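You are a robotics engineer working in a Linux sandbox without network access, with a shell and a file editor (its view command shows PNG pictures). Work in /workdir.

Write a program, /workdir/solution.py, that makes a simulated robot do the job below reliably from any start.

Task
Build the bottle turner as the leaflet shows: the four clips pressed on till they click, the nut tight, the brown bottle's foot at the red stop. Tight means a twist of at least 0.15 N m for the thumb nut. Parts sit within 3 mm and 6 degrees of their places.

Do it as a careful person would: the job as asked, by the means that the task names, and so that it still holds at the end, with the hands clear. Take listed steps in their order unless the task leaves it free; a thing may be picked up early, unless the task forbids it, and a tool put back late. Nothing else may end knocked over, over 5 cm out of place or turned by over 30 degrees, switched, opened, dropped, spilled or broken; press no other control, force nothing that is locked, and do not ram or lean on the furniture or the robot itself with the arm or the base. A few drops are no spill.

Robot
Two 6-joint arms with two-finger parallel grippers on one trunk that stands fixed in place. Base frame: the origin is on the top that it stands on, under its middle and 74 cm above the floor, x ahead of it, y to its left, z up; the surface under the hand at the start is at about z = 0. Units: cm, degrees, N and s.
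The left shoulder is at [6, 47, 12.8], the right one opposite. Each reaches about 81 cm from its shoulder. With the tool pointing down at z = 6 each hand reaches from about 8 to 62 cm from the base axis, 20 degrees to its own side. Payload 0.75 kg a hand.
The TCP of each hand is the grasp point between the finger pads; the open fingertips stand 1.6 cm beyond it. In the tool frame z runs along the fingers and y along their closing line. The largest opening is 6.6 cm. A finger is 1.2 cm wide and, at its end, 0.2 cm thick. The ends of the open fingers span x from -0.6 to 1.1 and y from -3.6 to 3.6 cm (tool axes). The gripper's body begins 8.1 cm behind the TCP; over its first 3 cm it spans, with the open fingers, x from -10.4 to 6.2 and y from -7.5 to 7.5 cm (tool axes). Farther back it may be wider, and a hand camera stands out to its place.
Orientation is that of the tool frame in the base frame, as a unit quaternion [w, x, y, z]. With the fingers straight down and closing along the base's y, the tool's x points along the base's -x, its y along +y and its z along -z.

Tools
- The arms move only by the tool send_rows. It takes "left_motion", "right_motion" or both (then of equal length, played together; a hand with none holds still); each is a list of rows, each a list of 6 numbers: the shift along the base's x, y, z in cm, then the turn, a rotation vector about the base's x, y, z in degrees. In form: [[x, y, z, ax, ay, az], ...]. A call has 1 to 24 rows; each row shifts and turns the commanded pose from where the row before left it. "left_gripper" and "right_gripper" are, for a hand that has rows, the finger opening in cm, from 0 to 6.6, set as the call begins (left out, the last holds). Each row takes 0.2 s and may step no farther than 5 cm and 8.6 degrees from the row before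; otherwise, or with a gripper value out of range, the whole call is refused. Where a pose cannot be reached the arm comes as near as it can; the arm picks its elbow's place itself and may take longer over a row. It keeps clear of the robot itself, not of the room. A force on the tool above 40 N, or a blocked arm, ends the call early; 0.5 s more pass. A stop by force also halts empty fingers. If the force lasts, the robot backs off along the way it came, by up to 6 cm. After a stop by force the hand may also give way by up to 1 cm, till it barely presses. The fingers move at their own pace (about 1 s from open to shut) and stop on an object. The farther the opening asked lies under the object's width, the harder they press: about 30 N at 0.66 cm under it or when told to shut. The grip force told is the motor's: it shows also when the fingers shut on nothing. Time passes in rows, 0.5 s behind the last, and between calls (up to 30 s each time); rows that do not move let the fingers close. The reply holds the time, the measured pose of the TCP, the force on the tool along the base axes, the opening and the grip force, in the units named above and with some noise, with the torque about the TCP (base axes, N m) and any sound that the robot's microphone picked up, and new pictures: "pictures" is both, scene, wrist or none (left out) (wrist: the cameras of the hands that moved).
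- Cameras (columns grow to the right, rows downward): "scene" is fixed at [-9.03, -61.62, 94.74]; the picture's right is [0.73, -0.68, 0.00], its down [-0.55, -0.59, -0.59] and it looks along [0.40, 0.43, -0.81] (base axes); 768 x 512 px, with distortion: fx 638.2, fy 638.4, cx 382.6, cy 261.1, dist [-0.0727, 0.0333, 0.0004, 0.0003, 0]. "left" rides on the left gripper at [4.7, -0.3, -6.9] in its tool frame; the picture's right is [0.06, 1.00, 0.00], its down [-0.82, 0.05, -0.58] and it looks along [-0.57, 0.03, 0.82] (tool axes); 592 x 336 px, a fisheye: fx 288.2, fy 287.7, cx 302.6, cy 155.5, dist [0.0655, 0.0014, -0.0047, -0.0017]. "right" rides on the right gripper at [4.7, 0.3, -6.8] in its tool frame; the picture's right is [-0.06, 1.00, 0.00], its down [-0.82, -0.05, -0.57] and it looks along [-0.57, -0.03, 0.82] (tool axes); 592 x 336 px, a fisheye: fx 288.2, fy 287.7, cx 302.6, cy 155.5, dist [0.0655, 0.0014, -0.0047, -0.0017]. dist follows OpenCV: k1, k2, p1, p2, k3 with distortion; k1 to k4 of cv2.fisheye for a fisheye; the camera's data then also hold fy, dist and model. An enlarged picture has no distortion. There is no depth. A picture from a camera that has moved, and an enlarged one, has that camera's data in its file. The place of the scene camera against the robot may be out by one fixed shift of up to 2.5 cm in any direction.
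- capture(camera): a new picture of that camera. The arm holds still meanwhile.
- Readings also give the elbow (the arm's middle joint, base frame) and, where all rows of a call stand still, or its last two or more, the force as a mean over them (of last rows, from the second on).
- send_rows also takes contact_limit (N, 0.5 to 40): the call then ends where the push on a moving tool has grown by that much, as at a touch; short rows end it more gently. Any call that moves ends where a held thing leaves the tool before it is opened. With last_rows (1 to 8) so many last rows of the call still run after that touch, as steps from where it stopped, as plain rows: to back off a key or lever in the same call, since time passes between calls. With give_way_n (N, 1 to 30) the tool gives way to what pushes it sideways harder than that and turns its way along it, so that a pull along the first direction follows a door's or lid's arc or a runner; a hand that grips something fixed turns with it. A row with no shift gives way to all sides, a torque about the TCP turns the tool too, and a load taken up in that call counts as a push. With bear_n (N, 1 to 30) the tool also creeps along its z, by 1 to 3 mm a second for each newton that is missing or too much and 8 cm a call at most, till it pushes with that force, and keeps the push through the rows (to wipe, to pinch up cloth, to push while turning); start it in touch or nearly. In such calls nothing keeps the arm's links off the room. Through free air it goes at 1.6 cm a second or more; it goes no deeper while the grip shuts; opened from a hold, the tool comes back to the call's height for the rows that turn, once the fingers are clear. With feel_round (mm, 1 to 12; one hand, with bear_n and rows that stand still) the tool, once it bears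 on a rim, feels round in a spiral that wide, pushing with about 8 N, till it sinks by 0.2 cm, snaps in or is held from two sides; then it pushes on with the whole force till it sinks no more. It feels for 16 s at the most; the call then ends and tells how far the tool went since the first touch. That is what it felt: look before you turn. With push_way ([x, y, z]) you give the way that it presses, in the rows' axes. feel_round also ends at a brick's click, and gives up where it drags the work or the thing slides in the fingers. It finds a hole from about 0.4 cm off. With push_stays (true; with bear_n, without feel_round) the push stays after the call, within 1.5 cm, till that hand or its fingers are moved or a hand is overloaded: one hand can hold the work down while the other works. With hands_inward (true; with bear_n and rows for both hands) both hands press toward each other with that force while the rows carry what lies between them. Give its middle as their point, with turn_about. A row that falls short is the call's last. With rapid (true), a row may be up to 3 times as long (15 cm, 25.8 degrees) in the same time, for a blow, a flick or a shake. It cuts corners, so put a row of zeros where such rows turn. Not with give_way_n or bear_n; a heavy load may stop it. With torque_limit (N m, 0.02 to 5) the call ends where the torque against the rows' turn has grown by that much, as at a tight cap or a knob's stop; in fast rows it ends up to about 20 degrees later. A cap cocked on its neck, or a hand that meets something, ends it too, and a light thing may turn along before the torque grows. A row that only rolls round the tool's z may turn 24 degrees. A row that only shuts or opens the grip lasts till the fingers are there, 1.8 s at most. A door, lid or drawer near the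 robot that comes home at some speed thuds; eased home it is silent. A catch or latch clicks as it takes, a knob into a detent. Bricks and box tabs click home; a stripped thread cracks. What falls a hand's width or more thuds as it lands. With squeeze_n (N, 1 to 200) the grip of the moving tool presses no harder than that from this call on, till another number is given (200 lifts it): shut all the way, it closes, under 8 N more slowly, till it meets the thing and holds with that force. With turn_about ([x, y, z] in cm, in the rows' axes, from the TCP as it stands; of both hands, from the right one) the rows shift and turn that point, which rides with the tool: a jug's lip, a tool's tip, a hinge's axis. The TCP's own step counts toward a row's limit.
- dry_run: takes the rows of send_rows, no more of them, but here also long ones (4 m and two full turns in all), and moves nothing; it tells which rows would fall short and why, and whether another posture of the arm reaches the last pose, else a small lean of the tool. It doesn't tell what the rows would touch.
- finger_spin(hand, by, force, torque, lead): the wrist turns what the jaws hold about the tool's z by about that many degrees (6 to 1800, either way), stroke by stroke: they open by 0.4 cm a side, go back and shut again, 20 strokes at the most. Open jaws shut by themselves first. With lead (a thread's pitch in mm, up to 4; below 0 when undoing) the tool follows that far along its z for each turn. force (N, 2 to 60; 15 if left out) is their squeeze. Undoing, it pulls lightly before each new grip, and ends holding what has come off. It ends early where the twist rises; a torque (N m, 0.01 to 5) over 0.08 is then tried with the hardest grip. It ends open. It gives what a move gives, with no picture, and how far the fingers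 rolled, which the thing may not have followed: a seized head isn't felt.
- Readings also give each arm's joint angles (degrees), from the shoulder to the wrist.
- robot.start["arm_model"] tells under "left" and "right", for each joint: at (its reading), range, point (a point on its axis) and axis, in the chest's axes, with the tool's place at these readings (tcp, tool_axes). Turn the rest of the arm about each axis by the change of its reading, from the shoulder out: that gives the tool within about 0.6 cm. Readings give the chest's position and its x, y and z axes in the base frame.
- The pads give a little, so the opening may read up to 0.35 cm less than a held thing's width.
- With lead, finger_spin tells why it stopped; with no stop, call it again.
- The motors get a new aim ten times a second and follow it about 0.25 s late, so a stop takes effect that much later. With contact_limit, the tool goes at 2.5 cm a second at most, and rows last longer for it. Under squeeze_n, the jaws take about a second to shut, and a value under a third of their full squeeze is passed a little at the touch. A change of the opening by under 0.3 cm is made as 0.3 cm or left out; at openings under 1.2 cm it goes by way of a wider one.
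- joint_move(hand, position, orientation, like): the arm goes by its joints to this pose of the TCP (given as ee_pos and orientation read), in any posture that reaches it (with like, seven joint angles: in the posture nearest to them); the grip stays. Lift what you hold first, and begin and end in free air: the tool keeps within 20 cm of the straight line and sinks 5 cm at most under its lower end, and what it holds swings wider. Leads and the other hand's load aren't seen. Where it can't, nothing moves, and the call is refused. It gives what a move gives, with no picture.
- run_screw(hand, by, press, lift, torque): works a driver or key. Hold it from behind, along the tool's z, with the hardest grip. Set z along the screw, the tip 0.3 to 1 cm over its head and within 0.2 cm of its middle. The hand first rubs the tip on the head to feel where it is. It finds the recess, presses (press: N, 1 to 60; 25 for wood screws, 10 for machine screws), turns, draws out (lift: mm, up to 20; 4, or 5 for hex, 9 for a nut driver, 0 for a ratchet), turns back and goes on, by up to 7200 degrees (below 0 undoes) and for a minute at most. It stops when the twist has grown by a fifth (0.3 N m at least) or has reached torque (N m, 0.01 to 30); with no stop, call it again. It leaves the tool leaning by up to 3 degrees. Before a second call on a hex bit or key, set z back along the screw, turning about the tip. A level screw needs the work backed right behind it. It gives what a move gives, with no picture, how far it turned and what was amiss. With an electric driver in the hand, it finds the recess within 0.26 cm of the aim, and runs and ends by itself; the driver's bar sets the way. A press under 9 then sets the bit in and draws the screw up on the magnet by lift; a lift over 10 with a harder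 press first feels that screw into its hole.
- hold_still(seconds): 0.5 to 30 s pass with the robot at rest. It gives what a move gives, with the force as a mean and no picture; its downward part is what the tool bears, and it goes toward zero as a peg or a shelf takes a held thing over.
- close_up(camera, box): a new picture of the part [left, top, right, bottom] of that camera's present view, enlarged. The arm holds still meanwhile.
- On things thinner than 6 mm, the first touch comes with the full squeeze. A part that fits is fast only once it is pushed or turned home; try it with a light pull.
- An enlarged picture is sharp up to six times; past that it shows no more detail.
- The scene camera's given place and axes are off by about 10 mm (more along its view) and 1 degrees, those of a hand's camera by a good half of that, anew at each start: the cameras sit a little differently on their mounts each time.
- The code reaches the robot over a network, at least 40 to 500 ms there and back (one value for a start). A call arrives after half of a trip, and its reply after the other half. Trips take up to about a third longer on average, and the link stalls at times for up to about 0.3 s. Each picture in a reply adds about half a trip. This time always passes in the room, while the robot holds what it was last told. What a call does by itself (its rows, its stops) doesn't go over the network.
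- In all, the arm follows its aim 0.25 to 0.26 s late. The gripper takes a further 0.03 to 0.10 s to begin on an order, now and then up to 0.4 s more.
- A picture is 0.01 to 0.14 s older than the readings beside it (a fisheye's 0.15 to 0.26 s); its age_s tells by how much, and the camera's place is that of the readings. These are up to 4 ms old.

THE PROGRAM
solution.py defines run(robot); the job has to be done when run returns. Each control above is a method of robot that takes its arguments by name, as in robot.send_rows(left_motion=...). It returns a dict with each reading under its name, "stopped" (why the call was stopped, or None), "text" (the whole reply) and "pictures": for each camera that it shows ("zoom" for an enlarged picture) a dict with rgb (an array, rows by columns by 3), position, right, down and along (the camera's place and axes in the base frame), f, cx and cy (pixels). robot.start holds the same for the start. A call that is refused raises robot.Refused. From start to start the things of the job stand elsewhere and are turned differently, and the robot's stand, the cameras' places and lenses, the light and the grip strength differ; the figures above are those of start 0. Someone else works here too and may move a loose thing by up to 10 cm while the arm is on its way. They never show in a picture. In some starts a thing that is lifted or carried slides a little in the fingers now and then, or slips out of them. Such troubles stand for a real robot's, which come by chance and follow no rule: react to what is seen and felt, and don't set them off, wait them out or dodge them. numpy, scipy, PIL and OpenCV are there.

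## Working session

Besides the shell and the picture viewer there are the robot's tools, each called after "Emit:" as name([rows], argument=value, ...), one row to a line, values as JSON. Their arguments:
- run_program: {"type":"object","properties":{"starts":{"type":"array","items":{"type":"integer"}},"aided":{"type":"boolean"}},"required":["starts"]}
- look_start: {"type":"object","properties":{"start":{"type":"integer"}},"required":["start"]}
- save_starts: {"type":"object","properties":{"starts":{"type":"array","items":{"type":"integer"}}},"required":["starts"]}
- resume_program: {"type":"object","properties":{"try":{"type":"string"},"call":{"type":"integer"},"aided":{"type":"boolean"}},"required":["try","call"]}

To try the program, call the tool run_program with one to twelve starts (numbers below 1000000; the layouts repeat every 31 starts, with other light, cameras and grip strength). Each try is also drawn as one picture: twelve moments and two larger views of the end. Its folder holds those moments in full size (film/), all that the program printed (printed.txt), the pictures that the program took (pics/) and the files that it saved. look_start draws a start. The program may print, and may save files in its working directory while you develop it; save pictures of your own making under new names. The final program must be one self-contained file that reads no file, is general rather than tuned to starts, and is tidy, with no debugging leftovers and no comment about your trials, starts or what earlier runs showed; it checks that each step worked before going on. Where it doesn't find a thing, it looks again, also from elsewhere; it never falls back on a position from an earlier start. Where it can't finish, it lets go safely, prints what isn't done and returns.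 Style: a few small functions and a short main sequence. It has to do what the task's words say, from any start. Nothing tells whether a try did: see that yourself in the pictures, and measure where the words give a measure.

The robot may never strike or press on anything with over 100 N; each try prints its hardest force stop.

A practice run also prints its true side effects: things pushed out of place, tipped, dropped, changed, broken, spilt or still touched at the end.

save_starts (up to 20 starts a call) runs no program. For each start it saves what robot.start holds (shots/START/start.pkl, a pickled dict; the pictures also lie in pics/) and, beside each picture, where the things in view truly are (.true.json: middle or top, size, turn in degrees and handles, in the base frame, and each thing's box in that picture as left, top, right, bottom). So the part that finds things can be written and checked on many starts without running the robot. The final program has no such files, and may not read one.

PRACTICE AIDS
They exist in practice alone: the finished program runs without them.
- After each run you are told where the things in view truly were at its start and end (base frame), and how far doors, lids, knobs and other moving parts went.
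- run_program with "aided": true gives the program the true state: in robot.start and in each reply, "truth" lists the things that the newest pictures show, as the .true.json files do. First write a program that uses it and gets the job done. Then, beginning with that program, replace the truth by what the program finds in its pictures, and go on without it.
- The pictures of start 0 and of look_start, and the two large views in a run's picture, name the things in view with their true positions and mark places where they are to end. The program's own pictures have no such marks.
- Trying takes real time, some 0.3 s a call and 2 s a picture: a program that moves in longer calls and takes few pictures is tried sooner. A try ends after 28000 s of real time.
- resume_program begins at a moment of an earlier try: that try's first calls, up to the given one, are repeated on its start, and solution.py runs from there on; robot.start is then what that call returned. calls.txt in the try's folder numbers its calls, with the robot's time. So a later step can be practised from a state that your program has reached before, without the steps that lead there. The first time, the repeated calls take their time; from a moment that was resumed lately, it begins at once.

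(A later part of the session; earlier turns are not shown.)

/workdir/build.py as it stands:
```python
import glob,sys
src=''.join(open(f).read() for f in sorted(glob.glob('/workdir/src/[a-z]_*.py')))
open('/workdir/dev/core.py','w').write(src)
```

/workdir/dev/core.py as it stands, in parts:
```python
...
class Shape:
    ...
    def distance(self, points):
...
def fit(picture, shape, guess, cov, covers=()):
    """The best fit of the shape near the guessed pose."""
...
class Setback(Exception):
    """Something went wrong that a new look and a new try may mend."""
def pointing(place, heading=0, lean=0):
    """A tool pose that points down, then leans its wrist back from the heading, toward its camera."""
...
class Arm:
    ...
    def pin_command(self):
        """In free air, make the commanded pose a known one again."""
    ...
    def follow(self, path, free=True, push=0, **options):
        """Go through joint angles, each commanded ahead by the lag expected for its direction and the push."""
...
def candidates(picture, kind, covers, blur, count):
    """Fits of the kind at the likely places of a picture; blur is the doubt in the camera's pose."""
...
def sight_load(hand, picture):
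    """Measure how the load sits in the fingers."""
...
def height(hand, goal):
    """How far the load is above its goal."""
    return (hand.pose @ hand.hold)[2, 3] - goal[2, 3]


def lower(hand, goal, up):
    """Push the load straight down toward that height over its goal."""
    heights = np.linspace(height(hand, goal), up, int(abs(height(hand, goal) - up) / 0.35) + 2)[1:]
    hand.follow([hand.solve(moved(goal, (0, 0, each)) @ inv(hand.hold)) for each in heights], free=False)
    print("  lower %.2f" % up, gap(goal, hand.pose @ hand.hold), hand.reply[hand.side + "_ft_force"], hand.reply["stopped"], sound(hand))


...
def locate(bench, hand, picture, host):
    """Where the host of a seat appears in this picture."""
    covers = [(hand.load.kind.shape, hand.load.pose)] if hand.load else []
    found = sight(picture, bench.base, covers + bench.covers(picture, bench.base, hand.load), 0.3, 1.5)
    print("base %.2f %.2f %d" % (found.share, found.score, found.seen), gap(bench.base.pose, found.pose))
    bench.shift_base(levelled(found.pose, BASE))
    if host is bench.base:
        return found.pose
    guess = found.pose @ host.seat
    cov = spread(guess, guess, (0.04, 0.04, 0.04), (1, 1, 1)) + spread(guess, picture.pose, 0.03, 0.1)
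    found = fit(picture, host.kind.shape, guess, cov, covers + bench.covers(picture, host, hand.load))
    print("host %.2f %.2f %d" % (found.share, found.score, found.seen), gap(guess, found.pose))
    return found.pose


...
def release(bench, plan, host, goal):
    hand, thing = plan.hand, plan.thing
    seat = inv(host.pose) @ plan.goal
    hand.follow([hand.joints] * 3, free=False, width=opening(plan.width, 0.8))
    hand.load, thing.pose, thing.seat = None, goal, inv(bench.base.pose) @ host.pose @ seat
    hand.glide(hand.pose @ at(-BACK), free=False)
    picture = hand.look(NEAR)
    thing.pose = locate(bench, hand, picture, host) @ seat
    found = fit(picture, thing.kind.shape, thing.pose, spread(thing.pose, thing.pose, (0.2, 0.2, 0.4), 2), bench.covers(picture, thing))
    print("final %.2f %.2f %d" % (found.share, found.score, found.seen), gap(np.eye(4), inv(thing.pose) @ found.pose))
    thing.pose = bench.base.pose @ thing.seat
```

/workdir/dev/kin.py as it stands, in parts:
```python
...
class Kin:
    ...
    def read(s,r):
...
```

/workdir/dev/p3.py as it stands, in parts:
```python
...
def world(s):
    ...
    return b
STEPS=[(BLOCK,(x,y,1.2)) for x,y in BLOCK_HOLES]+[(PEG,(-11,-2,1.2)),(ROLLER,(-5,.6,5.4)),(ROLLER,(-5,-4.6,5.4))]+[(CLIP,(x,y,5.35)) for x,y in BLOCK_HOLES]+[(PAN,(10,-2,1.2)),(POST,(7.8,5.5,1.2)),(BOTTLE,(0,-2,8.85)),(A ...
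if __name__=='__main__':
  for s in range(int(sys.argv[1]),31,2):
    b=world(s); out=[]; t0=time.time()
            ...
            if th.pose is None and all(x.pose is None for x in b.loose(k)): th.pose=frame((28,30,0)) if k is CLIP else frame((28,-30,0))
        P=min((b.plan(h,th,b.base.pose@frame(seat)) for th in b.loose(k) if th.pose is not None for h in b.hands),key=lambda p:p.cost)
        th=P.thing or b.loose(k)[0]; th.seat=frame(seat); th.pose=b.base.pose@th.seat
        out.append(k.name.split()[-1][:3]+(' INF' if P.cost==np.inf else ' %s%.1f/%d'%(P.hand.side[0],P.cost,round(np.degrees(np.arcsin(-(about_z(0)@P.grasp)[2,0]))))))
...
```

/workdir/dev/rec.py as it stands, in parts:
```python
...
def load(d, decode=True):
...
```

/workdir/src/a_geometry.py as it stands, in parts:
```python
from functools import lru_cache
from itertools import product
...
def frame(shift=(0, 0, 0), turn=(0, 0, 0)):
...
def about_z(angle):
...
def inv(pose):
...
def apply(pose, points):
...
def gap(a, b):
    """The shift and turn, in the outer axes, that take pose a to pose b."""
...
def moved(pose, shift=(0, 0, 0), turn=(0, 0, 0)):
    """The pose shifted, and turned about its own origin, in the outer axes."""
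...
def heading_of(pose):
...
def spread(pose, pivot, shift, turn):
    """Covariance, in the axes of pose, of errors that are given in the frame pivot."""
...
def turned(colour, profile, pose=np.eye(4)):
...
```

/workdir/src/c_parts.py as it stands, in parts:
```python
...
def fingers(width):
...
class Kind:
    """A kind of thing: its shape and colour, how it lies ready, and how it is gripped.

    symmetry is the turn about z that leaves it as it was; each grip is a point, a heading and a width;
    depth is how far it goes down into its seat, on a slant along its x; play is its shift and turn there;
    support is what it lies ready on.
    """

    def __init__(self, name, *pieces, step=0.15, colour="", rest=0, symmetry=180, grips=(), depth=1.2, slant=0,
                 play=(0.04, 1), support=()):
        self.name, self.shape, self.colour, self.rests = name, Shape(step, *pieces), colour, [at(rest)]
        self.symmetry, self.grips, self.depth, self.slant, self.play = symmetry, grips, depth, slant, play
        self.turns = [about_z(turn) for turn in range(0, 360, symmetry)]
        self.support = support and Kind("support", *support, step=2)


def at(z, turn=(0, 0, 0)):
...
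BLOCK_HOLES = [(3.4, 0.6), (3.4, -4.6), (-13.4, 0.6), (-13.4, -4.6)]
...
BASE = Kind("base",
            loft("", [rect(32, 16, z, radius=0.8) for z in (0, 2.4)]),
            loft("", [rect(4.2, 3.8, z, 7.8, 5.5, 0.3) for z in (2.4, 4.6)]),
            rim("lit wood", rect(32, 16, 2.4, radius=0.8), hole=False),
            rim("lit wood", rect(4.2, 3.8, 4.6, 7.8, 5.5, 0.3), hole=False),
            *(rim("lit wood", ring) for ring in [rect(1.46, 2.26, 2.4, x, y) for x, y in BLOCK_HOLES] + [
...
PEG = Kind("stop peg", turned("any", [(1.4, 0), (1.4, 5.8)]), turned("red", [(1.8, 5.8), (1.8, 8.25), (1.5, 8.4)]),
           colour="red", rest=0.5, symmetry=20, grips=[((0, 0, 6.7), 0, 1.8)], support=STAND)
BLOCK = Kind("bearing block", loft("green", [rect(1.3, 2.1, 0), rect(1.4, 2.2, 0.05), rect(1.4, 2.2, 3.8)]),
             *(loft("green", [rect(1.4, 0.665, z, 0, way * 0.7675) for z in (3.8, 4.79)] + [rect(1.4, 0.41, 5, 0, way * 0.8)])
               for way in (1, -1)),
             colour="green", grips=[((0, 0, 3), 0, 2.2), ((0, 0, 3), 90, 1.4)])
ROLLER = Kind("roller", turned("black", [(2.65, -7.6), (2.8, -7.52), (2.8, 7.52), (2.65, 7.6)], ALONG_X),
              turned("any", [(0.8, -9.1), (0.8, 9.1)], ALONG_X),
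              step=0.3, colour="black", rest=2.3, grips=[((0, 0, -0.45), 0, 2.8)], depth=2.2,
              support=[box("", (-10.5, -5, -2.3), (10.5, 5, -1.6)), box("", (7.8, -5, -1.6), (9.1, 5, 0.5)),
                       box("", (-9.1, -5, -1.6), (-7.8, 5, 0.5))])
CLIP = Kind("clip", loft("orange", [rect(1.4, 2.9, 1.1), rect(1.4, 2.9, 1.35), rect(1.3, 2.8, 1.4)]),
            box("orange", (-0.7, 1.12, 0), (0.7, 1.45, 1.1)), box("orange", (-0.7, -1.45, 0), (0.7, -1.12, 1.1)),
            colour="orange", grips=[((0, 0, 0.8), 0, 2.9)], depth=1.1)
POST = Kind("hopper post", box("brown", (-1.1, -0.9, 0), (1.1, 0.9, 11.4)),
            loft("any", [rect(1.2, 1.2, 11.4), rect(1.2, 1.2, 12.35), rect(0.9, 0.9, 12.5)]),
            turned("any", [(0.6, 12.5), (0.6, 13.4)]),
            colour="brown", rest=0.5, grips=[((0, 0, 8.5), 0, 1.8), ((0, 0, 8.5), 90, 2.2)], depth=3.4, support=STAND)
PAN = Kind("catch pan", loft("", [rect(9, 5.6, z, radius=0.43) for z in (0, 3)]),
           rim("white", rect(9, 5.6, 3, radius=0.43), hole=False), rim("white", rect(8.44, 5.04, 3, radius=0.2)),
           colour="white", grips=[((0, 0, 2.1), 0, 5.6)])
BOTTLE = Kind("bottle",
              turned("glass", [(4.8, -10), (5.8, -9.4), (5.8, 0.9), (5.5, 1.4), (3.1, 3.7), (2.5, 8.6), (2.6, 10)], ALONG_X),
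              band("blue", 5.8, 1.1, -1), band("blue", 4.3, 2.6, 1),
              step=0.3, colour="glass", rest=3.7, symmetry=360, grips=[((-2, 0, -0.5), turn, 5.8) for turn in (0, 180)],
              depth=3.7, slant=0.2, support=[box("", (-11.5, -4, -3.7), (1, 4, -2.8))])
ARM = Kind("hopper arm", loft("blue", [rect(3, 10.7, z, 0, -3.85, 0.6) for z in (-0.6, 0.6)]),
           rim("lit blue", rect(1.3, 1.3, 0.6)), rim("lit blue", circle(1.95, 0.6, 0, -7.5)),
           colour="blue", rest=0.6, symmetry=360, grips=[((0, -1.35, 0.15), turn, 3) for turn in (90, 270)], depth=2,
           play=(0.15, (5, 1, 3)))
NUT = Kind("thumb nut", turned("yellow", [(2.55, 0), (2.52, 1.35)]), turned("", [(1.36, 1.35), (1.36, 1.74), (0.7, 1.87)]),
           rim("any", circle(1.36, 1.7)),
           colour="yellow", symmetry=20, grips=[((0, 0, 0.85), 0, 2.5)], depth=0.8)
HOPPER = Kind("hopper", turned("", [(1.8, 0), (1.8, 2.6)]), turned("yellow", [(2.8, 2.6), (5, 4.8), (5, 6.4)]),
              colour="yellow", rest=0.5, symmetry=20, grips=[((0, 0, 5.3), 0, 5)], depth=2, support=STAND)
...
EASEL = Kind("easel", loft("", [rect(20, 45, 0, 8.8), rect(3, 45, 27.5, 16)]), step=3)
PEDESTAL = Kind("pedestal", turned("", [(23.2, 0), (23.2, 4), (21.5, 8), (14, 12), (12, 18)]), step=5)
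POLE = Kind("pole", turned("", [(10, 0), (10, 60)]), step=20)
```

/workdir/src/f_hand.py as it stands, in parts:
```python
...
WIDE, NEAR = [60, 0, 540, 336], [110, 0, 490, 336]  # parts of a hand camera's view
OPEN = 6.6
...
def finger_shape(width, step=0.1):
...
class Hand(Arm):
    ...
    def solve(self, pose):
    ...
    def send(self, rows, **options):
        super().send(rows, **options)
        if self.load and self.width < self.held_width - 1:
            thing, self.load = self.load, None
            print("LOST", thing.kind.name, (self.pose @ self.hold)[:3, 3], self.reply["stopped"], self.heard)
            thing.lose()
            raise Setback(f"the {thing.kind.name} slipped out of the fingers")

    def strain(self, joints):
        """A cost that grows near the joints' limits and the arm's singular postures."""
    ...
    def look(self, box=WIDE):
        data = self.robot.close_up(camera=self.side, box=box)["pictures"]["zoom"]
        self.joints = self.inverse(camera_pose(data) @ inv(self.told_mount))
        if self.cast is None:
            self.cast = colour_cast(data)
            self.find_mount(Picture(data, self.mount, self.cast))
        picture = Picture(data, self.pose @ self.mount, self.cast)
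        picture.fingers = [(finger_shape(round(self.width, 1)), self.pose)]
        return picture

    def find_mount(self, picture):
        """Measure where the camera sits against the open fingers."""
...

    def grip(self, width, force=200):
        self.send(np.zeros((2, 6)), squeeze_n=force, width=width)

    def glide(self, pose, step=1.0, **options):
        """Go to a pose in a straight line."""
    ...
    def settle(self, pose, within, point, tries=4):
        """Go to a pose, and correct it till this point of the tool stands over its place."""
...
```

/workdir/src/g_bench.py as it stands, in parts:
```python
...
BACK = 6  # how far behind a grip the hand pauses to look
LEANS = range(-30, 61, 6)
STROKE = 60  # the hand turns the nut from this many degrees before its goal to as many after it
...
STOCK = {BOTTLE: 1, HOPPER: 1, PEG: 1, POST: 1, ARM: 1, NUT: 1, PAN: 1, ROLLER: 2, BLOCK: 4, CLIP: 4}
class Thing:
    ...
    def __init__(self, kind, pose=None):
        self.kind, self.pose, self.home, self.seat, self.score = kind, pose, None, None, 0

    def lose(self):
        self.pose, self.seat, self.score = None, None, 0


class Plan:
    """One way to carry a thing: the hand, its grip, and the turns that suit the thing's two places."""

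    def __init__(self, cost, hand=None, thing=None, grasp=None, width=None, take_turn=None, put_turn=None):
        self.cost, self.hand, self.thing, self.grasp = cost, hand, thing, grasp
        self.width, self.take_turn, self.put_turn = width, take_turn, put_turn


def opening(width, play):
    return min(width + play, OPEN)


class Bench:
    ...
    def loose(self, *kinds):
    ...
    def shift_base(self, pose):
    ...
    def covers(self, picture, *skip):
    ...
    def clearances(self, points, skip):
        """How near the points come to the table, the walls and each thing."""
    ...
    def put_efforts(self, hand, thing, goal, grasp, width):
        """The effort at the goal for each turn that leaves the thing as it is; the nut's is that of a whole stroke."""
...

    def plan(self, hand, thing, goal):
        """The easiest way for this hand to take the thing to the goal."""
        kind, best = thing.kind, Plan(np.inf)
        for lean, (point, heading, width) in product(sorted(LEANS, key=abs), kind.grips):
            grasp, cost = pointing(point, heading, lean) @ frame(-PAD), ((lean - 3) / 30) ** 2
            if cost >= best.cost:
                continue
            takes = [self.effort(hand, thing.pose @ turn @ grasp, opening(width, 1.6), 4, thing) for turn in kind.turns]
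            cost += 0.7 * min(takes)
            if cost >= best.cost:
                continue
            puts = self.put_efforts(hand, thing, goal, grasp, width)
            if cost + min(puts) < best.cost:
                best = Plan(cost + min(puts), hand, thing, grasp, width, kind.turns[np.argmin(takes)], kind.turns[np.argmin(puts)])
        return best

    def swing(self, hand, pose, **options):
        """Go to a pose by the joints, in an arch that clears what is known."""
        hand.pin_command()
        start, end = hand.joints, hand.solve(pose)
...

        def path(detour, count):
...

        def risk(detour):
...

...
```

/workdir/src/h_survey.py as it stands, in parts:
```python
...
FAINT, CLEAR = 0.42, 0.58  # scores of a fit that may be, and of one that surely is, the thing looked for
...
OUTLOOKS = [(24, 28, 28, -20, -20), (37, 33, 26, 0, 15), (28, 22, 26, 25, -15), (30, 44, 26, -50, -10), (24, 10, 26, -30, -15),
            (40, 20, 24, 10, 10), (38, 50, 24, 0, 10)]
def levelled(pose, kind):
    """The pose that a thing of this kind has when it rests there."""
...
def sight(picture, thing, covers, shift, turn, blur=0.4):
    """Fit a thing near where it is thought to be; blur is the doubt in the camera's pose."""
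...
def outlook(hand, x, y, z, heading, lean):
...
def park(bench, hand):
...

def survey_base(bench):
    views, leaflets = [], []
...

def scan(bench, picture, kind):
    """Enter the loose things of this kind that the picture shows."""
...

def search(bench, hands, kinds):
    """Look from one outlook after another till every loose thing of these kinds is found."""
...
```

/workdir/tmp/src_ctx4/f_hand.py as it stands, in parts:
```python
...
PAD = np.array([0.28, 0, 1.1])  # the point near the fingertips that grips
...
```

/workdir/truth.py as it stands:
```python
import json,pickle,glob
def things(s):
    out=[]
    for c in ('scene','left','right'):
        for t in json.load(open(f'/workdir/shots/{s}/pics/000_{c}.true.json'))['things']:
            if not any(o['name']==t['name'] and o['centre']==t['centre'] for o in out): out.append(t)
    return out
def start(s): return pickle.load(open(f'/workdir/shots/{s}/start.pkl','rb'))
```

```bash
cd /workdir
python3 - <<'E'
def sub(f,a,b,n=1):
    s=open(f).read(); assert s.count(a)>=1,(f,a); open(f,'w').write(s.replace(a,b,n))
sub('src/c_parts.py','[(23.2, 0), (23.2, 4), (21.5, 8), (14, 12), (12, 18)]','[(20, 0), (23, 3), (23, 8), (15, 12), (12, 18)]')
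sub('src/c_parts.py','''colour="orange", grips=[((0, 0, 0.8), 0, 2.9)], depth=1.1)''','''colour="orange", grips=[((0, 0, 0.8), 0, 2.9)], spare_grips=[((0, 0, 0.9), 90, 1.4)], depth=1.1)''')
sub('src/c_parts.py','''grips=[((0, 0, 0.85), 0, 2.5)], depth=0.8)''','''grips=[((0, 0, 0.85), 0, 2.5)], depth=0.2)''')
sub('src/c_parts.py','''grips=[((0, -1.35, 0.15), turn, 3) for turn in (90, 270)], depth=2,
           play''','''grips=[((0, -1.35, 0.15), turn, 3) for turn in (90, 270)],
           spare_grips=[((0, y, 0.15), turn, 3) for y in (-4, -7) for turn in (90, 270)], depth=2, play''')
sub('src/c_parts.py','''grips=(), depth=1.2, slant=0,
                 play''','''grips=(), spare_grips=(), depth=1.2,
                 slant=0, play''')
sub('src/c_parts.py','''self.symmetry, self.grips, self.depth, self.slant, self.play = symmetry, grips, depth, slant, play''','''self.symmetry, self.grips, self.spare_grips = symmetry, list(grips), list(spare_grips)
        self.depth, self.slant, self.play = depth, slant, play''')
sub('src/c_parts.py','''each grip is a point, a heading and a width;
''','''each grip is a point, a heading and a width,
    and spare grips only serve to move it on the table;
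''')
f='src/g_bench.py'
sub(f,'LEANS = range(-30, 61, 6)','LEANS = range(-54, 61, 6)')
sub(f,'''        self.kind, self.pose, self.home, self.seat, self.score = kind, pose, None, None, 0

    def lose(self):
        self.pose, self.seat, self.score = None, None, 0
''','''        self.kind, self.pose, self.home, self.seat, self.score = kind, pose, None, None, 0
        self.last_place, self.failed_grasps = None, []

    def lose(self):
        self.last_place, self.pose, self.seat, self.score = self.pose[:3, 3], None, None, 0
''')
s=open(f).read()
a=s.index('class Plan:'); b=s.index('def opening')
s=s[:a]+'''# One way to take a thing: the hand, the turn that suits it, and the tool's pose on the thing so turned.
Plan = namedtuple("Plan", "cost hand thing turn grasp width", defaults=[None] * 5)


'''+s[b:]
a=s.index('    def plan(self'); b=s.index('    def swing')
s=s[:a]+'''    def plan(self, thing, start, goal, grips):
        """The easiest way to take the thing from the start to the goal."""
        kind, best = thing.kind, Plan(np.inf)
        for lean, hand, (point, heading, width) in product(sorted(LEANS, key=abs), self.hands, grips):
            grasp = pointing(point, heading, lean) @ frame(-PAD)
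            cost = ((lean - 3) / 30) ** 2 + sum(np.exp(-20 * abs(grasp - failed)[:3, :3].max() ** 2) for failed in thing.failed_grasps)
            if cost >= best.cost:
                continue
            takes = [self.effort(hand, start @ turn @ grasp, opening(width, 1.6), 4, thing) for turn in kind.turns]
            cost += 0.7 * min(takes)
            if cost < best.cost:
                cost += min(self.put_efforts(hand, thing, goal, grasp, width))
            if cost < best.cost:
                best = Plan(cost, hand, thing, kind.turns[np.argmin(takes)], grasp, width)
        return best

    def free_spots(self, thing):
        """Resting poses on the table with room round them."""
        points = thing.kind.shape.points[::9]
        for x, y, heading in product((16, 24, 32, 40), range(-36, 37, 9), range(0, 360, 90)):
            pose = frame((x, y, 0), (0, 0, heading)) @ thing.kind.rests[0]
            if heading < thing.kind.symmetry and self.clearances(apply(pose, points), thing)[1:].min() > 3.9:
                yield pose

'''+s[b:]
open(f,'w').write(s)
sub('src/a_geometry.py','from functools','from collections import namedtuple\nfrom functools')
sub('src/f_hand.py','''            thing.lose()
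''','''            thing.pose = self.pose @ self.hold
            thing.lose()
''')
f='src/h_survey.py'
s=open(f).read()
a=s.index('def search(')
s=s[:a]+'''def overlook(hand, point, distance):
    """A tool pose from which the hand's camera sees the table round this point."""
    heading = np.degrees(np.arctan2(*(point - hand.shoulder)[1::-1]))
    poses = {lean: pointing((*point[:2], 0), heading, lean) @ at(-distance) for lean in range(-20, 61, 10)}
    return poses[min(poses, key=lambda lean: hand.strain(hand.solve(poses[lean])) + ((lean + 10) / 40) ** 2)]


def search(bench, kinds, enough):
    """Look where lost things last were, then from one outlook after another, till all score enough."""
    views = []
    for thing in bench.loose(*kinds):
        if thing.pose is None and thing.last_place is not None:
            hand = min(bench.hands, key=lambda each: np.linalg.norm(each.shoulder - thing.last_place))
            views += [(hand, overlook(hand, thing.last_place, distance)) for distance in (20, 28)]
    views += [(hand, outlook(hand, *view)) for view in OUTLOOKS for hand in bench.hands]
    for k, (hand, pose) in enumerate(views):
        make_way(bench, hand)
        bench.swing(hand, pose, width=OPEN)
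        picture = hand.look()
        for kind in kinds:
            if any(thing.score < 0.75 for thing in bench.loose(kind)):
                scan(bench, picture, kind)
        print("scan", k, hand.side, [round(thing.score * 100) for thing in bench.loose(*kinds)])
        if all(thing.score > (enough if k > 2 else CLEAR) for thing in bench.loose(*kinds)):
            return


def find_base(bench, hand):
    """Look for the base round the place where it was."""
    for shift in (0, 10, -10):
        bench.swing(hand, overlook(hand, bench.base.pose[:3, 3] + [-3, hand.sign * shift, 0], 26))
        picture = hand.look()
        found = max(candidates(picture, BASE, picture.fingers, 0.5, 3), key=lambda each: each.share, default=None)
        print("find base", found and (found.share, gap(bench.base.pose, found.pose)))
        if found and found.share > 0.5:
            return bench.shift_base(levelled(found.pose, BASE))
'''
s=s.replace('''def survey_base(bench):''','''def make_way(bench, hand):
    """Park the other hand, unless it already stands high on its own side."""
    for other in bench.hands:
        if other is not hand and (other.sign * other.pose[1, 3] < 27 or other.pose[2, 3] < 22):
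            park(bench, other)


def survey_base(bench):''')
open(f,'w').write(s)
sub('src/f_hand.py','''        picture.fingers = [(finger_shape(round(self.width, 1)), self.pose)]
''','''        picture.fingers = [(finger_shape(round(self.width, 1)), self.pose)]
        if self.load:
            picture.fingers.append((self.load.kind.shape, self.sight_load(picture)))
''')
sub('src/f_hand.py','''    def grip(self''','''    def sight_load(self, picture):
        """Measure how the load sits in the fingers; it may have slid down or turned."""
        def attempt(drop, shift, turn):
            guess = moved(self.pose @ self.hold, (0, 0, -drop))
            cov = spread(guess, self.pose @ frame(PAD), (shift, 0.08, shift), (1, turn, 1.5))
            return fit(picture, self.load.kind.shape, guess, cov, picture.fingers)

        found = attempt(0, 0.15, 2)
        drops = (0.3, 1.1, 1.9, 2.7) if self.load.kind.shape.high[2] > 4 else (0.3,)
        slid = max((attempt(drop, 0.4, 8) for drop in drops), key=lambda each: each.score)
        print("held %.2f %.2f %d" % (found.score, slid.score, found.seen), gap(self.hold, inv(self.pose) @ found.pose), gap(found.pose, slid.pose) if slid.score > found.score + 0.03 else "")
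        self.load.pose = (slid if slid.score > found.score + 0.07 else found).pose
        self.hold = inv(self.pose) @ self.load.pose
        return self.load.pose

    def grip(self''')
sub('src/f_hand.py','''    def grip(self, width, force=200):
        self.send(np.zeros((2, 6)), squeeze_n=force, width=width)
''','''    def grip(self, width):
        self.send(np.zeros((2, 6)), squeeze_n=200, width=width)
''')
E
cat > src/i_work.py <<'E'


# ---------------------------------------------------------------- taking a part


def take(bench, plan):
    """Look at the thing from nearer and nearer, grip it and lift it."""
    hand, thing = plan.hand, plan.thing
    print("== take", thing.kind.name, hand.side, "cost %.1f lean %d" % (plan.cost, np.degrees(np.arcsin(-plan.grasp[2, 0]))), plan.width, thing.pose[:3, 3], hand.reply.get("clock"), hand.robot.n)
    thing.pose = thing.pose @ plan.turn
    make_way(bench, hand)
    bench.swing(hand, thing.pose @ plan.grasp @ at(-BACK), width=opening(plan.width, 1.6))
    for backs, doubt in (((2.8,), 0.35), ((1.2, 0), 0.12)):
        picture = hand.look(NEAR)
        found = sight(picture, thing, bench.covers(picture, thing), doubt, 15 * doubt)
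        print("see %.2f %.2f %d" % (found.share, found.score, found.seen), gap(thing.pose, found.pose))
        if found.score < FAINT:
            thing.lose()
            raise Setback(f"the {thing.kind.name} isn't where it was")
        thing.pose = found.pose
        thing.failed_grasps.append(plan.grasp)
        for back in backs:
            hand.settle(thing.pose @ plan.grasp @ at(-back), 0.25 if back else 0.12, PAD)
        thing.failed_grasps.pop()
    hold = inv(hand.pose) @ thing.pose
    hand.grip(0)
    print("grip", hand.width, gap(inv(plan.grasp), hold))
    if abs(hand.width + 0.1 - plan.width) > 0.35:
        hand.grip(opening(plan.width, 1.6))
        thing.failed_grasps.append(plan.grasp)
        raise Setback(f"the fingers missed the {thing.kind.name}")
    hand.load, hand.hold, hand.held_width = thing, hold, hand.width
    hand.glide(moved(hand.pose, (0, 0, 4)))


def let_go(hand):
    """Take the load off the arm, open the fingers a little and draw them back."""
    hand.load = None
    hand.follow([hand.joints] * 3, free=False, width=opening(hand.held_width + 0.1, 0.8))
    hand.glide(hand.pose @ at(-BACK), free=False)


def turned_goal(bench, hand, goal):
    """The goal, turned as suits the way the load is held, and the effort there."""
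    efforts = bench.put_efforts(hand, hand.load, goal, inv(hand.hold), hand.held_width)
    return goal @ hand.load.kind.turns[np.argmin(efforts)], min(efforts)


def set_down(bench, hand, spot):
    """Put the load down on the table."""
    thing, goal = hand.load, turned_goal(bench, hand, spot)[0]
    print("== set down", thing.kind.name, goal[:3, 3])
    bench.swing(hand, moved(goal, (0, 0, 4)) @ inv(hand.hold))
    hand.look(NEAR)
    hand.settle(moved(goal, (0, 0, 0.8)) @ inv(hand.hold), 0.3, PAD)
    lower(hand, goal, -0.4)
    let_go(hand)
    thing.pose, thing.failed_grasps = goal, []


def restage(bench, things, goal):
    """Move one of the things to a spot on the table from where it can be taken to the goal."""
    options = []
    for thing in things:
        kind, spots = thing.kind, list(bench.free_spots(thing))
        for spot in sorted(spots, key=lambda each: np.linalg.norm(each[:3, 3] - (thing.pose + goal)[:3, 3] / 2))[:8]:
            first = bench.plan(thing, thing.pose, spot, kind.grips + kind.spare_grips)
            options.append((first.cost + bench.plan(thing, spot, goal, kind.grips).cost, first, spot))
    return min(options, key=lambda option: option[0], default=(np.inf, None, None))


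def fetch(bench, kind, goal):
    """Take up a loose thing of this kind in a grip that suits the goal; gives the hand."""
    for _ in range(3):
        if any(thing.pose is None for thing in bench.loose(kind)):
            search(bench, [kind], CLEAR)
        things = [thing for thing in bench.loose(kind) if thing.pose is not None]
        plan = min((bench.plan(thing, thing.pose, goal, kind.grips) for thing in things), key=lambda each: each.cost, default=Plan(np.inf))
        cost, first, spot = restage(bench, things, goal) if plan.cost > 3 and not kind.support else (np.inf, None, None)
        if plan.cost == cost == np.inf:
            for thing in things:
                thing.lose()
            break
        if plan.cost < cost:
            take(bench, plan)
            return plan.hand
        take(bench, first)
        set_down(bench, first.hand, spot)
    raise Setback(f"no {kind.name} is found within reach")


# ---------------------------------------------------------------- fitting a part


def over(goal, kind, up):
    return goal @ frame((kind.slant * max(up, 0), 0, up))


def height(hand, goal):
    """How far the load is above its goal."""
    return (hand.pose @ hand.hold)[2, 3] - goal[2, 3]


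def lower(hand, goal, up):
    """Push the load down toward that height over its goal."""
    heights = np.linspace(height(hand, goal), up, int(abs(height(hand, goal) - up) / 0.35) + 2)[1:]
    hand.follow([hand.solve(over(goal, hand.load.kind, each) @ inv(hand.hold)) for each in heights], free=False)
    print("  lower %.2f" % up, gap(np.eye(4), inv(goal) @ hand.pose @ hand.hold), hand.reply[hand.side + "_ft_force"], hand.reply["stopped"] or "", hand.heard)


def locate(bench, hand, picture, host):
    """Where the host of a seat appears in this picture."""
    found = sight(picture, bench.base, bench.covers(picture, bench.base, hand.load), 0.3, 1.5)
    print("base %.2f %.2f %d" % (found.share, found.score, found.seen), gap(bench.base.pose, found.pose))
    if found.score < CLEAR:
        hand.glide(moved(hand.pose, (0, 0, 5)), free=False)
        find_base(bench, hand)
        raise Setback("the base isn't where it was")
    base = found.pose
    bench.shift_base(levelled(base, BASE))
    if host is bench.base:
        return base
    guess = base @ host.seat
    cov = spread(guess, guess, *host.kind.play) + spread(guess, picture.pose, 0.03, 0.1)
    found = fit(picture, host.kind.shape, guess, cov, bench.covers(picture, host, hand.load))
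    print("host %.2f %.2f %d" % (found.share, found.score, found.seen), gap(np.eye(4), inv(guess) @ found.pose))
    link = inv(base) @ found.pose
    return base @ frame(link[:3, 3], (0, 0, heading_of(link)))


def seated(kind, miss):
    """Whether a thing that is off its seat by this pose sits well."""
    miss = gap(np.eye(4), miss)
    return np.linalg.norm(miss[:2]) < 0.25 and abs(miss[2]) < 0.25 and np.linalg.norm(miss[3:5 if kind.symmetry < 90 else 6]) < 5


def insert(bench, hand, host, seat):
    """Bring the load over its seat by eye and push it in; where it meets the rim, feel for the hole."""
    kind = hand.load.kind
    goal, effort = turned_goal(bench, hand, host.pose @ seat)
    print("== insert", kind.name, "effort %.1f" % effort, hand.robot.n)
    seat = inv(host.pose) @ goal @ about_z(STROKE * (kind is NUT))
    bench.swing(hand, over(host.pose @ seat, kind, kind.depth + 4) @ inv(hand.hold))
    for up, within in ((1.5, 0.3), (0.8, 0.15), (0.35, 0.08)):
        goal = locate(bench, hand, hand.look(NEAR), host) @ seat
        hand.settle(over(goal, kind, kind.depth + up) @ inv(hand.hold), within, hand.hold[:3, 3])
    hand.heard = ""
    while height(hand, goal) > 0.2:
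        before = height(hand, goal)
        lower(hand, goal, max(before - 1.1, -0.5))
        if height(hand, goal) > max(before - 0.5, 0.4):
            hand.send(np.zeros((3, 6)), bear_n=10, feel_round=4, push_way=[0, 0, -1])
            print("  feel", gap(np.eye(4), inv(goal) @ hand.pose @ hand.hold), hand.reply["stopped"], hand.heard)
        if height(hand, goal) > before - 0.3:
            break
    goal = locate(bench, hand, hand.look(NEAR), host) @ seat
    print("in", gap(np.eye(4), inv(goal) @ hand.load.pose))
    if not seated(kind, inv(goal) @ hand.load.pose):
        raise Setback(f"the {kind.name} didn't go in")
    return goal


def inspect(bench, hand, thing, host, seat):
    """Check by eye that the thing sits in its seat; if not, it counts as loose again."""
    picture = hand.look(NEAR)
    goal = locate(bench, hand, picture, host) @ seat
    found = fit(picture, thing.kind.shape, goal, spread(goal, goal, (0.2, 0.2, 0.4), (4, 2, 3)), bench.covers(picture, thing))
    print("final %.2f %.2f %d" % (found.share, found.score, found.seen), gap(np.eye(4), inv(goal) @ found.pose))


def mount(bench, kind, host, seat, fasten=None):
    """Fit a thing of this kind into the seat on its host."""
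    hand = next((hand for hand in bench.hands if hand.load), None) or fetch(bench, kind, host.pose @ seat)
    thing = hand.load
    goal = insert(bench, hand, host, seat)
    if fasten:
        fasten(hand, goal)
    thing.seat = inv(bench.base.pose) @ host.pose @ seat
    thing.pose = bench.base.pose @ thing.seat
    let_go(hand)
    inspect(bench, hand, thing, host, seat)
    return thing


def press(hand, goal):
    """Bear straight down on the clip, harder and harder, till it snaps."""
    start = aim = hand.pose
    for force in (12, 20, 26, 32, 38):
        hand.follow([hand.solve(aim)] * 2, free=False, push=force)
        drift = apply(hand.pose, PAD) - apply(start, PAD)
        print("  press", force, drift, gap(start, hand.pose)[3:], hand.reply[hand.side + "_ft_force"], hand.reply["stopped"] or "", hand.heard)
        if "snap" in hand.heard or hand.reply["stopped"] or np.linalg.norm(drift) > 0.5:
            break
        aim = moved(aim, -drift * [1, 1, 0])
    hand.follow([hand.solve(start)] * 2, free=False)


def stroke(hand, axis, hold, end, **options):
    """Turn the hand about the z of this frame till what it holds has that heading."""
    start = heading_of(inv(axis) @ hand.pose @ hold)
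    headings = np.r_[np.linspace(start, end, int(abs(end - start) / 7.5) + 2)[1:], end]
    hand.follow([hand.solve(axis @ about_z(heading) @ inv(hold)) for heading in headings], free=False, **options)
    twist = np.dot(hand.reply[hand.side + "_moment"], hand.pose[:3, 2])
    turned_by = start - heading_of(inv(axis) @ hand.pose @ hold)
    print("  stroke", gap(np.eye(4), inv(axis) @ hand.pose @ hold), "%.2f" % twist, hand.width, (hand.reply["stopped"] or "")[:70], hand.heard)
    return turned_by


def engage(hand, goal):
    """Give the nut its first turn, pressing lightly."""
    stroke(hand, goal @ at(-0.3, (0, 0, -STROKE)), hand.hold, -STROKE, torque_limit=0.22)


def tighten(bench, nut, arm):
    """Turn the nut stroke by stroke till the twist stops the hand twice running."""
    plan = bench.plan(nut, nut.pose, nut.pose, NUT.grips)
    hand, hold = plan.hand, inv(plan.grasp)
    seat = NUT.turns[np.argmin(bench.put_efforts(hand, nut, nut.pose, plan.grasp, plan.width))]
    print("== tighten cost %.1f lean %d" % (plan.cost, np.degrees(np.arcsin(-plan.grasp[2, 0]))), hand.robot.n)
    bench.swing(hand, nut.pose @ seat @ about_z(STROKE) @ plan.grasp @ at(-3), width=3.6)
    stopped = False
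    for _ in range(40):
        stud = locate(bench, hand, hand.look(NEAR), arm)
        axis = stud @ about_z(-heading_of(inv(bench.base.pose) @ stud)) @ at(nut.seat[2, 3] - arm.seat[2, 3]) @ seat
        hand.settle(axis @ about_z(STROKE) @ plan.grasp, 0.12, PAD)
        hand.grip(0)
        turned_by = stroke(hand, axis, hold, -STROKE, torque_limit=0.22)
        tight, stopped = stopped and turned_by < 20, "torque" in (hand.reply["stopped"] or "")
        nut.seat[2, 3] = max(nut.seat[2, 3] - turned_by / 3600, arm.seat[2, 3] + 0.6)
        hand.grip(3.6)
        hand.pin_command()
        if tight and stopped:
            return hand.glide(hand.pose @ at(-BACK), free=False)
        stroke(hand, axis, hold, STROKE)
    raise Setback("the thumb nut doesn't get tight")
E
cat > src/j_main.py <<'E'


# ---------------------------------------------------------------- the job


class GiveUp(Exception):
    """A step failed time after time."""


def persist(bench, step, *arguments):
    """Do a step; after a setback lift the hands clear and try again."""
    for attempt in range(8):
        try:
            for hand in bench.hands:
                if attempt and hand.pose[2, 3] < 20:
                    hand.glide(moved(hand.pose, (0, 0, 5)), free=False)
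            return step(bench, *arguments)
        except Setback as setback:
            print(f"Setback: {setback}.")
            reason = str(setback)
    raise GiveUp(reason)


def build(bench):
    base = bench.base
    blocks = [persist(bench, mount, BLOCK, base, frame((x, y, 1.2))) for x, y in BLOCK_HOLES]
    persist(bench, mount, PEG, base, frame((-11, -2, 1.2)))
    for y in (0.6, -4.6):
        persist(bench, mount, ROLLER, base, frame((-5, y, 5.4)))
    for block in reversed(blocks):
        persist(bench, mount, CLIP, block, at(4.2), press)
    persist(bench, mount, PAN, base, frame((10, -2, 1.2)))
    post = persist(bench, mount, POST, base, frame((7.8, 5.5, 1.2)))
    persist(bench, mount, BOTTLE, base, frame((0, -2, 8.85)))
    arm = persist(bench, mount, ARM, post, at(12))
    nut = persist(bench, mount, NUT, arm, at(1.3), engage)
    persist(bench, tighten, nut, arm)
    persist(bench, mount, HOPPER, arm, frame((0, -7.5, -2)))


def run(robot):
    bench = Bench(robot)
    try:
        persist(bench, survey_base)
        persist(bench, search, list(STOCK), FAINT)
        build(bench)
    except GiveUp as reason:
        print(f"Not done: {reason}.")
    for hand in bench.hands:
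        park(bench, hand)
E
python3 build.py && cd dev && python3 - <<'E'
s=open('p3.py').read()
s=s.replace('''        P=min((b.plan(h,th,b.base.pose@frame(seat)) for th in b.loose(k) if th.pose is not None for h in b.hands),key=lambda p:p.cost)
''','''        G=b.base.pose@frame(seat); ths=[th for th in b.loose(k) if th.pose is not None]
        P=min((b.plan(th,th.pose,G,k.grips) for th in ths),key=lambda p:p.cost)
        if P.cost>3 and not k.support:
            t1=time.time(); c,first,spot=restage(b,ths,G); out.append('[%.1f>%.1f %ds]'%(P.cost,c,time.time()-t1))
            if c<P.cost: first.thing.pose=spot; P=b.plan(first.thing,spot,G,k.grips)
''').replace("[(CLIP,(x,y,5.35)) for x,y in BLOCK_HOLES]","[(CLIP,(x,y,5.35)) for x,y in BLOCK_HOLES[::-1]]")
open('p3.py','w').write(s)
E
(OMP_NUM_THREADS=1 python3 p3.py 0 > ../tmp/p0.txt 2>&1 & OMP_NUM_THREADS=1 python3 p3.py 1 > ../tmp/p1.txt 2>&1; wait); sort -n ../tmp/p0.txt ../tmp/p1.txt | grep -E '\[|INF|rror|File' | sed 's/\(blo\|rol\|cli\) //g'
```

```text
1 l0.0/6 l0.0/0 l0.1/0 l0.1/0 peg r0.9/30 l0.3/0 l0.4/6 l1.9/12 l2.1/12 [inf>2.2 2s] l0.9/0 l1.2/6 pan r0.4/0 pos r0.1/6 bot r0.3/12 arm r1.1/6 nut r1.2/12 hop r0.0/6 8s
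2 l0.0/0 l0.1/0 l0.0/0 l0.0/0 peg r1.4/36 l0.4/0 l0.4/0 l2.0/12 l2.2/-12 [inf>inf 4s] INF l1.2/0 pan r0.4/0 pos r0.1/0 bot r0.4/18 arm r0.9/0 nut r1.0/6 hop r0.0/6 11s
4 l0.1/6 l0.1/6 l0.1/0 l0.1/0 peg r0.9/30 l0.4/6 l0.4/6 l1.9/12 l2.2/12 [inf>inf 3s] INF l1.2/6 pan r0.4/0 pos r0.2/12 bot r0.4/12 arm r1.3/-12 nut r1.6/18 hop r0.0/6 12s
5 r0.7/24 l0.7/24 l0.0/0 l0.0/0 peg r0.3/18 l0.8/12 l0.5/6 l1.9/12 l2.1/12 [inf>inf 2s] INF [3.1>2.0 3s] r1.2/6 pan r0.5/0 pos r0.1/0 bot r0.1/6 arm r1.4/-12 nut r1.0/0 hop r0.0/0 11s
7 l0.6/24 l0.4/18 l0.0/0 l0.0/0 peg r0.1/12 l0.4/6 l0.4/0 l1.8/12 l2.0/12 [inf>3.0 2s] r1.0/6 l2.1/24 pan r0.5/0 pos r0.0/0 bot r0.1/0 arm r0.9/0 nut r1.0/0 hop r0.0/0 7s
9 l0.0/0 l0.1/0 l0.1/0 l0.1/0 peg r1.5/36 l0.3/0 l0.5/0 l2.0/12 l2.3/-12 [inf>inf 2s] INF l1.1/0 pan r0.4/0 pos r0.4/18 bot r0.7/24 arm r1.4/18 nut r2.3/30 hop r0.1/12 7s
10 l0.1/0 l0.1/0 l0.1/6 l0.1/0 peg r2.1/42 l0.4/0 l0.4/0 l1.9/12 l2.2/-12 [inf>2.1 3s] l1.0/0 l1.2/0 pan r0.4/0 pos r0.2/12 bot r0.7/24 arm r1.7/18 nut r1.6/18 hop r0.1/12 9s
11 l1.0/30 l0.7/24 l0.1/0 l0.2/-6 peg r0.1/6 l0.5/12 l0.4/6 l2.0/12 l2.1/12 [3.8>1.8 3s] r1.0/0 l2.6/30 pan r0.5/0 pos r0.0/0 bot r0.2/0 arm r0.9/0 nut r0.9/0 hop r0.0/0 8s
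15 r0.1/6 l0.6/24 l0.1/0 l0.1/0 peg r0.2/12 l0.5/12 l0.4/6 l1.8/12 l2.0/12 [inf>2.5 3s] r1.0/0 l2.6/30 pan r0.5/0 pos r0.0/0 bot r0.1/0 arm r1.4/18 nut r1.0/0 hop r0.0/0 9s
17 l0.0/0 l0.1/0 l0.0/0 l0.1/0 peg r2.1/42 l0.3/0 l0.3/0 l1.9/12 l2.1/12 [inf>2.1 2s] l1.0/0 l1.2/0 pan r0.4/0 pos r0.4/18 bot r0.9/24 arm r1.9/24 nut r2.1/24 hop r0.1/12 7s
18 l0.0/0 l0.0/0 l0.1/0 l0.1/0 peg r1.0/30 l0.3/0 l0.3/6 l1.9/12 l2.1/12 l1.2/-6 l1.1/0 pan r0.5/0 pos r0.3/18 bot r0.5/18 [inf>2.6 4s] arm r1.1/18 nut r2.3/30 hop r0.1/12 10s
22 l0.1/0 l0.1/0 l0.0/0 l1.0/-12 peg l2.2/42 l0.4/0 l0.4/0 l2.0/12 l2.2/-12 [3.3>2.0 2s] l1.0/0 [inf>2.1 2s] l1.2/0 pan r0.5/6 pos r1.0/30 bot r1.6/36 [3.4>2.8 5s] arm l1.8/30 [4.1>2.4 23s] nut l1.5/18 hop r0.5/18 42s
23 l0.1/0 l0.1/0 l0.0/0 l0.1/-6 peg r1.4/36 l0.3/0 l0.4/6 l2.0/-12 l2.2/-12 [4.3>2.6 2s] l1.0/0 l1.2/0 pan r0.4/0 pos r0.1/6 bot r0.3/18 arm r1.0/0 nut r1.1/6 hop r0.0/6 8s
25 l0.1/6 l0.1/0 l0.1/0 l0.2/-6 peg r1.4/36 l0.3/0 l0.3/0 l1.9/12 l2.4/12 [inf>inf 2s] INF l1.2/6 pan r0.5/6 pos r0.9/30 bot r1.5/30 arm r2.3/24 [4.3>3.5 24s] nut l2.7/36 hop r0.3/18 34s
26 l0.0/6 l0.1/0 l0.0/0 l0.1/0 peg r2.0/42 l0.4/0 l0.5/0 l2.0/12 [3.2>3.0 5s] l2.1/12 l2.9/-18 l1.3/6 pan r0.4/0 pos r0.2/12 bot r0.6/24 arm r1.5/18 nut r1.5/12 hop r0.1/12 10s
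27 l0.2/12 l0.1/6 l0.0/0 l0.0/0 peg r1.0/30 l0.4/0 l0.4/0 l2.0/-12 l2.3/-12 [inf>2.1 2s] l1.0/6 l1.3/12 pan r0.4/0 pos r0.1/6 bot r0.3/12 arm r0.9/6 nut r1.2/6 hop r0.0/6 7s
28 l0.2/12 l0.1/6 l0.1/0 l0.1/0 peg r1.1/30 l0.3/0 l0.3/0 l1.9/12 l2.1/12 [inf>2.2 1s] l1.1/6 l1.5/12 pan r0.5/0 pos r0.2/12 bot r0.4/18 arm r1.2/12 nut r1.6/18 hop r0.0/6 6s
30 l0.2/12 l0.1/6 l0.0/0 l0.0/0 peg r1.6/36 l0.4/0 l0.4/0 l1.9/12 l2.2/-12 [inf>8.0 2s] l1.0/6 l1.6/12 pan r0.5/0 pos r0.4/18 bot r0.7/24 arm r1.8/18 nut r1.8/18 hop r0.1/12 7s
```

```bash
cd /workdir/dev && cat > p4.py <<'E'
from p3 import *
for s in (4,2,5,9,25,30):
    b=world(s); h=b.hands[0]
    for k,seat in STEPS[:7]:
        th=b.loose(k)[0]; th.seat=frame(seat); th.pose=b.base.pose@th.seat
    th=min((t for t in b.loose(CLIP) if t.pose is not None),key=lambda t:np.linalg.norm(t.pose[:2,3]-h.shoulder[:2]))
    res=[]
    for (pt,hd,w),t,l in product(CLIP.grips+CLIP.spare_grips,CLIP.turns,LEANS):
        T=th.pose@t@pointing(pt,hd,l)@frame(-PAD); g=[];st=0
        for each in (T,T@at(-BACK),moved(T,(0,0,4))):
            q=h.solve(each); st+=h.strain(q); P=h.points(q,w+1.6); g.append([P[:,2].min(),PEDESTAL.shape.distance(P-h.shoulder*[1,1,0]).min(),b.clearances(P,th).min()])
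        g=np.array(g); res.append((g.min()-(st==np.inf)*5,w,l,round(st,1),g[:,1],g[:,0].min().round(1),h.solve(T).round()))
    for r in sorted(res,key=lambda r:-r[0])[:3]: print(s,'%.2f'%r[0],*r[1:])
E
python3 p4.py
```

```text
4 -0.98 1.4 54 2.9 [-0.24  1.98 -0.98] 0.2 [ 14.  26. 126. -12.  80. 173.]
4 -0.99 1.4 48 2.6 [-0.38  1.5  -0.99] 0.2 [ 13.  21. 129. -12.  77. 172.]
4 -1.01 1.4 -36 0.0 [-0.52  1.16 -1.01] -0.2 [ 11.  12. 134. -11.  69. -11.]
2 -0.03 1.4 -24 0.0 [ 0.12  1.05 -0.03] 0.3 [-48.   4. 137.  -7.  62. -11.]
2 -0.04 1.4 -30 0.0 [ 0.31  1.31 -0.04] 0.3 [-46.   9. 134.  -8.  66.  -9.]
2 -0.05 1.4 42 2.9 [ 0.36  1.69 -0.05] 0.2 [-45.  18. 129.  -9.  75. 173.]
5 -0.15 1.4 48 2.7 [ 0.34  2.07 -0.15] 0.2 [-23.  23. 127. -11.  78. 172.]
5 -0.16 1.4 -36 0.0 [ 0.27  1.41 -0.16] -0.2 [-25.  14. 132. -10.  70. -10.]
5 -0.16 1.4 42 2.5 [ 0.14  1.69 -0.16] 0.2 [-24.  18. 130. -11.  74. 171.]
9 -0.24 2.9 -24 0.0 [ 0.13  0.96 -0.24] 0.2 [-58.   4. 137.   6.  62.  10.]
9 -0.26 2.9 -30 0.0 [ 0.28  1.22 -0.26] 0.2 [-59.   9. 134.   7.  66.   8.]
9 -0.40 2.9 -18 0.0 [-0.4   0.78 -0.22] 0.2 [-57.  -1. 140.   6.  59.  12.]
25 -0.89 1.4 48 2.7 [-0.25  1.51 -0.89] 0.2 [ 17.  22. 129. -12.  77. 172.]
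25 -0.89 1.4 42 2.4 [-0.48  1.41 -0.89] 0.2 [ 16.  16. 131. -12.  73. 171.]
25 -0.89 1.4 -30 0.0 [-0.59  1.05 -0.89] 0.3 [ 14.   7. 136. -10.  65. -12.]
30 0.06 1.4 54 2.2 [0.31 2.01 0.06] 0.2 [ 14.  26. 126. -18.  80. 170.]
30 0.03 1.4 48 1.9 [0.13 1.61 0.03] 0.2 [ 13.  21. 129. -17.  76. 169.]
30 0.01 1.4 42 1.6 [0.02 1.55 0.01] 0.2 [ 12.  16. 132. -17.  72. 167.]
```

```bash
cd /workdir && sed -i 's/spare_grips=\[((0, 0, 0.9), 90, 1.4)\], depth=1.1)/depth=1.1,\n            spare_grips=[((0, y, 0.85), 90, 1.4) for y in (-1.1, 1.1)])/' src/c_parts.py && sed -i 's/opening(width, 1.6), 4, thing)/opening(width, 1.6), 1, thing)/' src/g_bench.py && python3 build.py && cd dev && sed -i 's/moved(T,(0,0,4))/moved(T,(0,0,1))/' p4.py && python3 p4.py | awk 'NR%3==1'; sed -i 's/for s in range(int(sys.argv\[1\]),31,2)/for s in (eval(sys.argv[2]) if len(sys.argv)>2 else range(31))[int(sys.argv[1])::2]/' p3.py;  (OMP_NUM_THREADS=1 python3 p3.py 0 2,4,5,9,25,30 > ../tmp/p0.txt 2>&1 & OMP_NUM_THREADS=1 python3 p3.py 1 2,4,5,9,25,30 > ../tmp/p1.txt 2>&1; wait); sort -n ../tmp/p0.txt ../tmp/p1.txt | grep -E '\[|INF|rror|File' | sed 's/\(blo\|rol\|cli\) //g' | cut -c50-170
```

```text
4 0.17 1.4 48 2.8 [0.44 2.05 0.17] 0.2 [ 14.  23. 127. -12.  78. 172.]
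2 0.27 1.4 -18 0.0 [0.36 1.39 0.45] 0.3 [-48.   1. 138.  -6.  59. -13.]
5 0.24 1.4 -24 0.0 [0.37 1.55 0.52] 0.2 [-27.   5. 136.  -9.  62. -13.]
9 0.13 2.9 -30 0.0 [0.28 1.22 0.13] 0.2 [-59.   9. 134.   7.  66.   8.]
25 0.20 1.4 -30 0.0 [0.26 1.23 0.2 ] 0.2 [ 15.   9. 134. -10.  66. -12.]
30 0.22 1.4 -30 0.0 [0.38 1.43 0.35] 0.2 [ 10.   9. 134. -14.  65. -17.]
l0.4/0 l2.0/12 l2.2/-12 [inf>3.1 2s] l1.0/0 l1.2/0 pan r0.4/0 pos r0.1/0 bot r0.4/18 arm r0.9/0 nut r1.0/6 hop r0.0/6 8s
l0.4/6 l1.9/12 l2.2/12 [inf>4.5 3s] l1.0/6 l1.2/6 pan r0.4/0 pos r0.2/12 bot r0.4/12 arm r1.3/-12 nut r1.6/18 hop r0.0/6 
12 l0.5/6 l1.9/12 l2.1/12 [inf>3.7 3s] r1.1/12 [3.1>2.0 4s] r1.1/0 pan r0.5/0 pos r0.1/0 bot r0.1/6 arm r1.4/-12 nut r1.0
l0.5/0 l2.0/12 l2.3/-12 [inf>6.6 3s] l0.9/0 l1.1/0 pan r0.4/0 pos r0.4/18 bot r0.7/24 arm r1.4/18 nut r2.3/30 hop r0.1/12
0 l0.3/0 l1.9/12 l2.5/12 [inf>4.3 2s] l1.0/0 l1.2/6 pan r0.5/6 pos r0.9/30 bot r1.5/30 arm r2.3/24 [4.3>3.5 21s] nut l2.7
0 l0.4/0 l1.9/12 l2.2/-12 [7.4>4.1 3s] l1.1/6 l1.6/12 pan r0.5/0 pos r0.4/18 bot r0.7/24 arm r1.9/18 nut r1.8/18 hop r0.1
```

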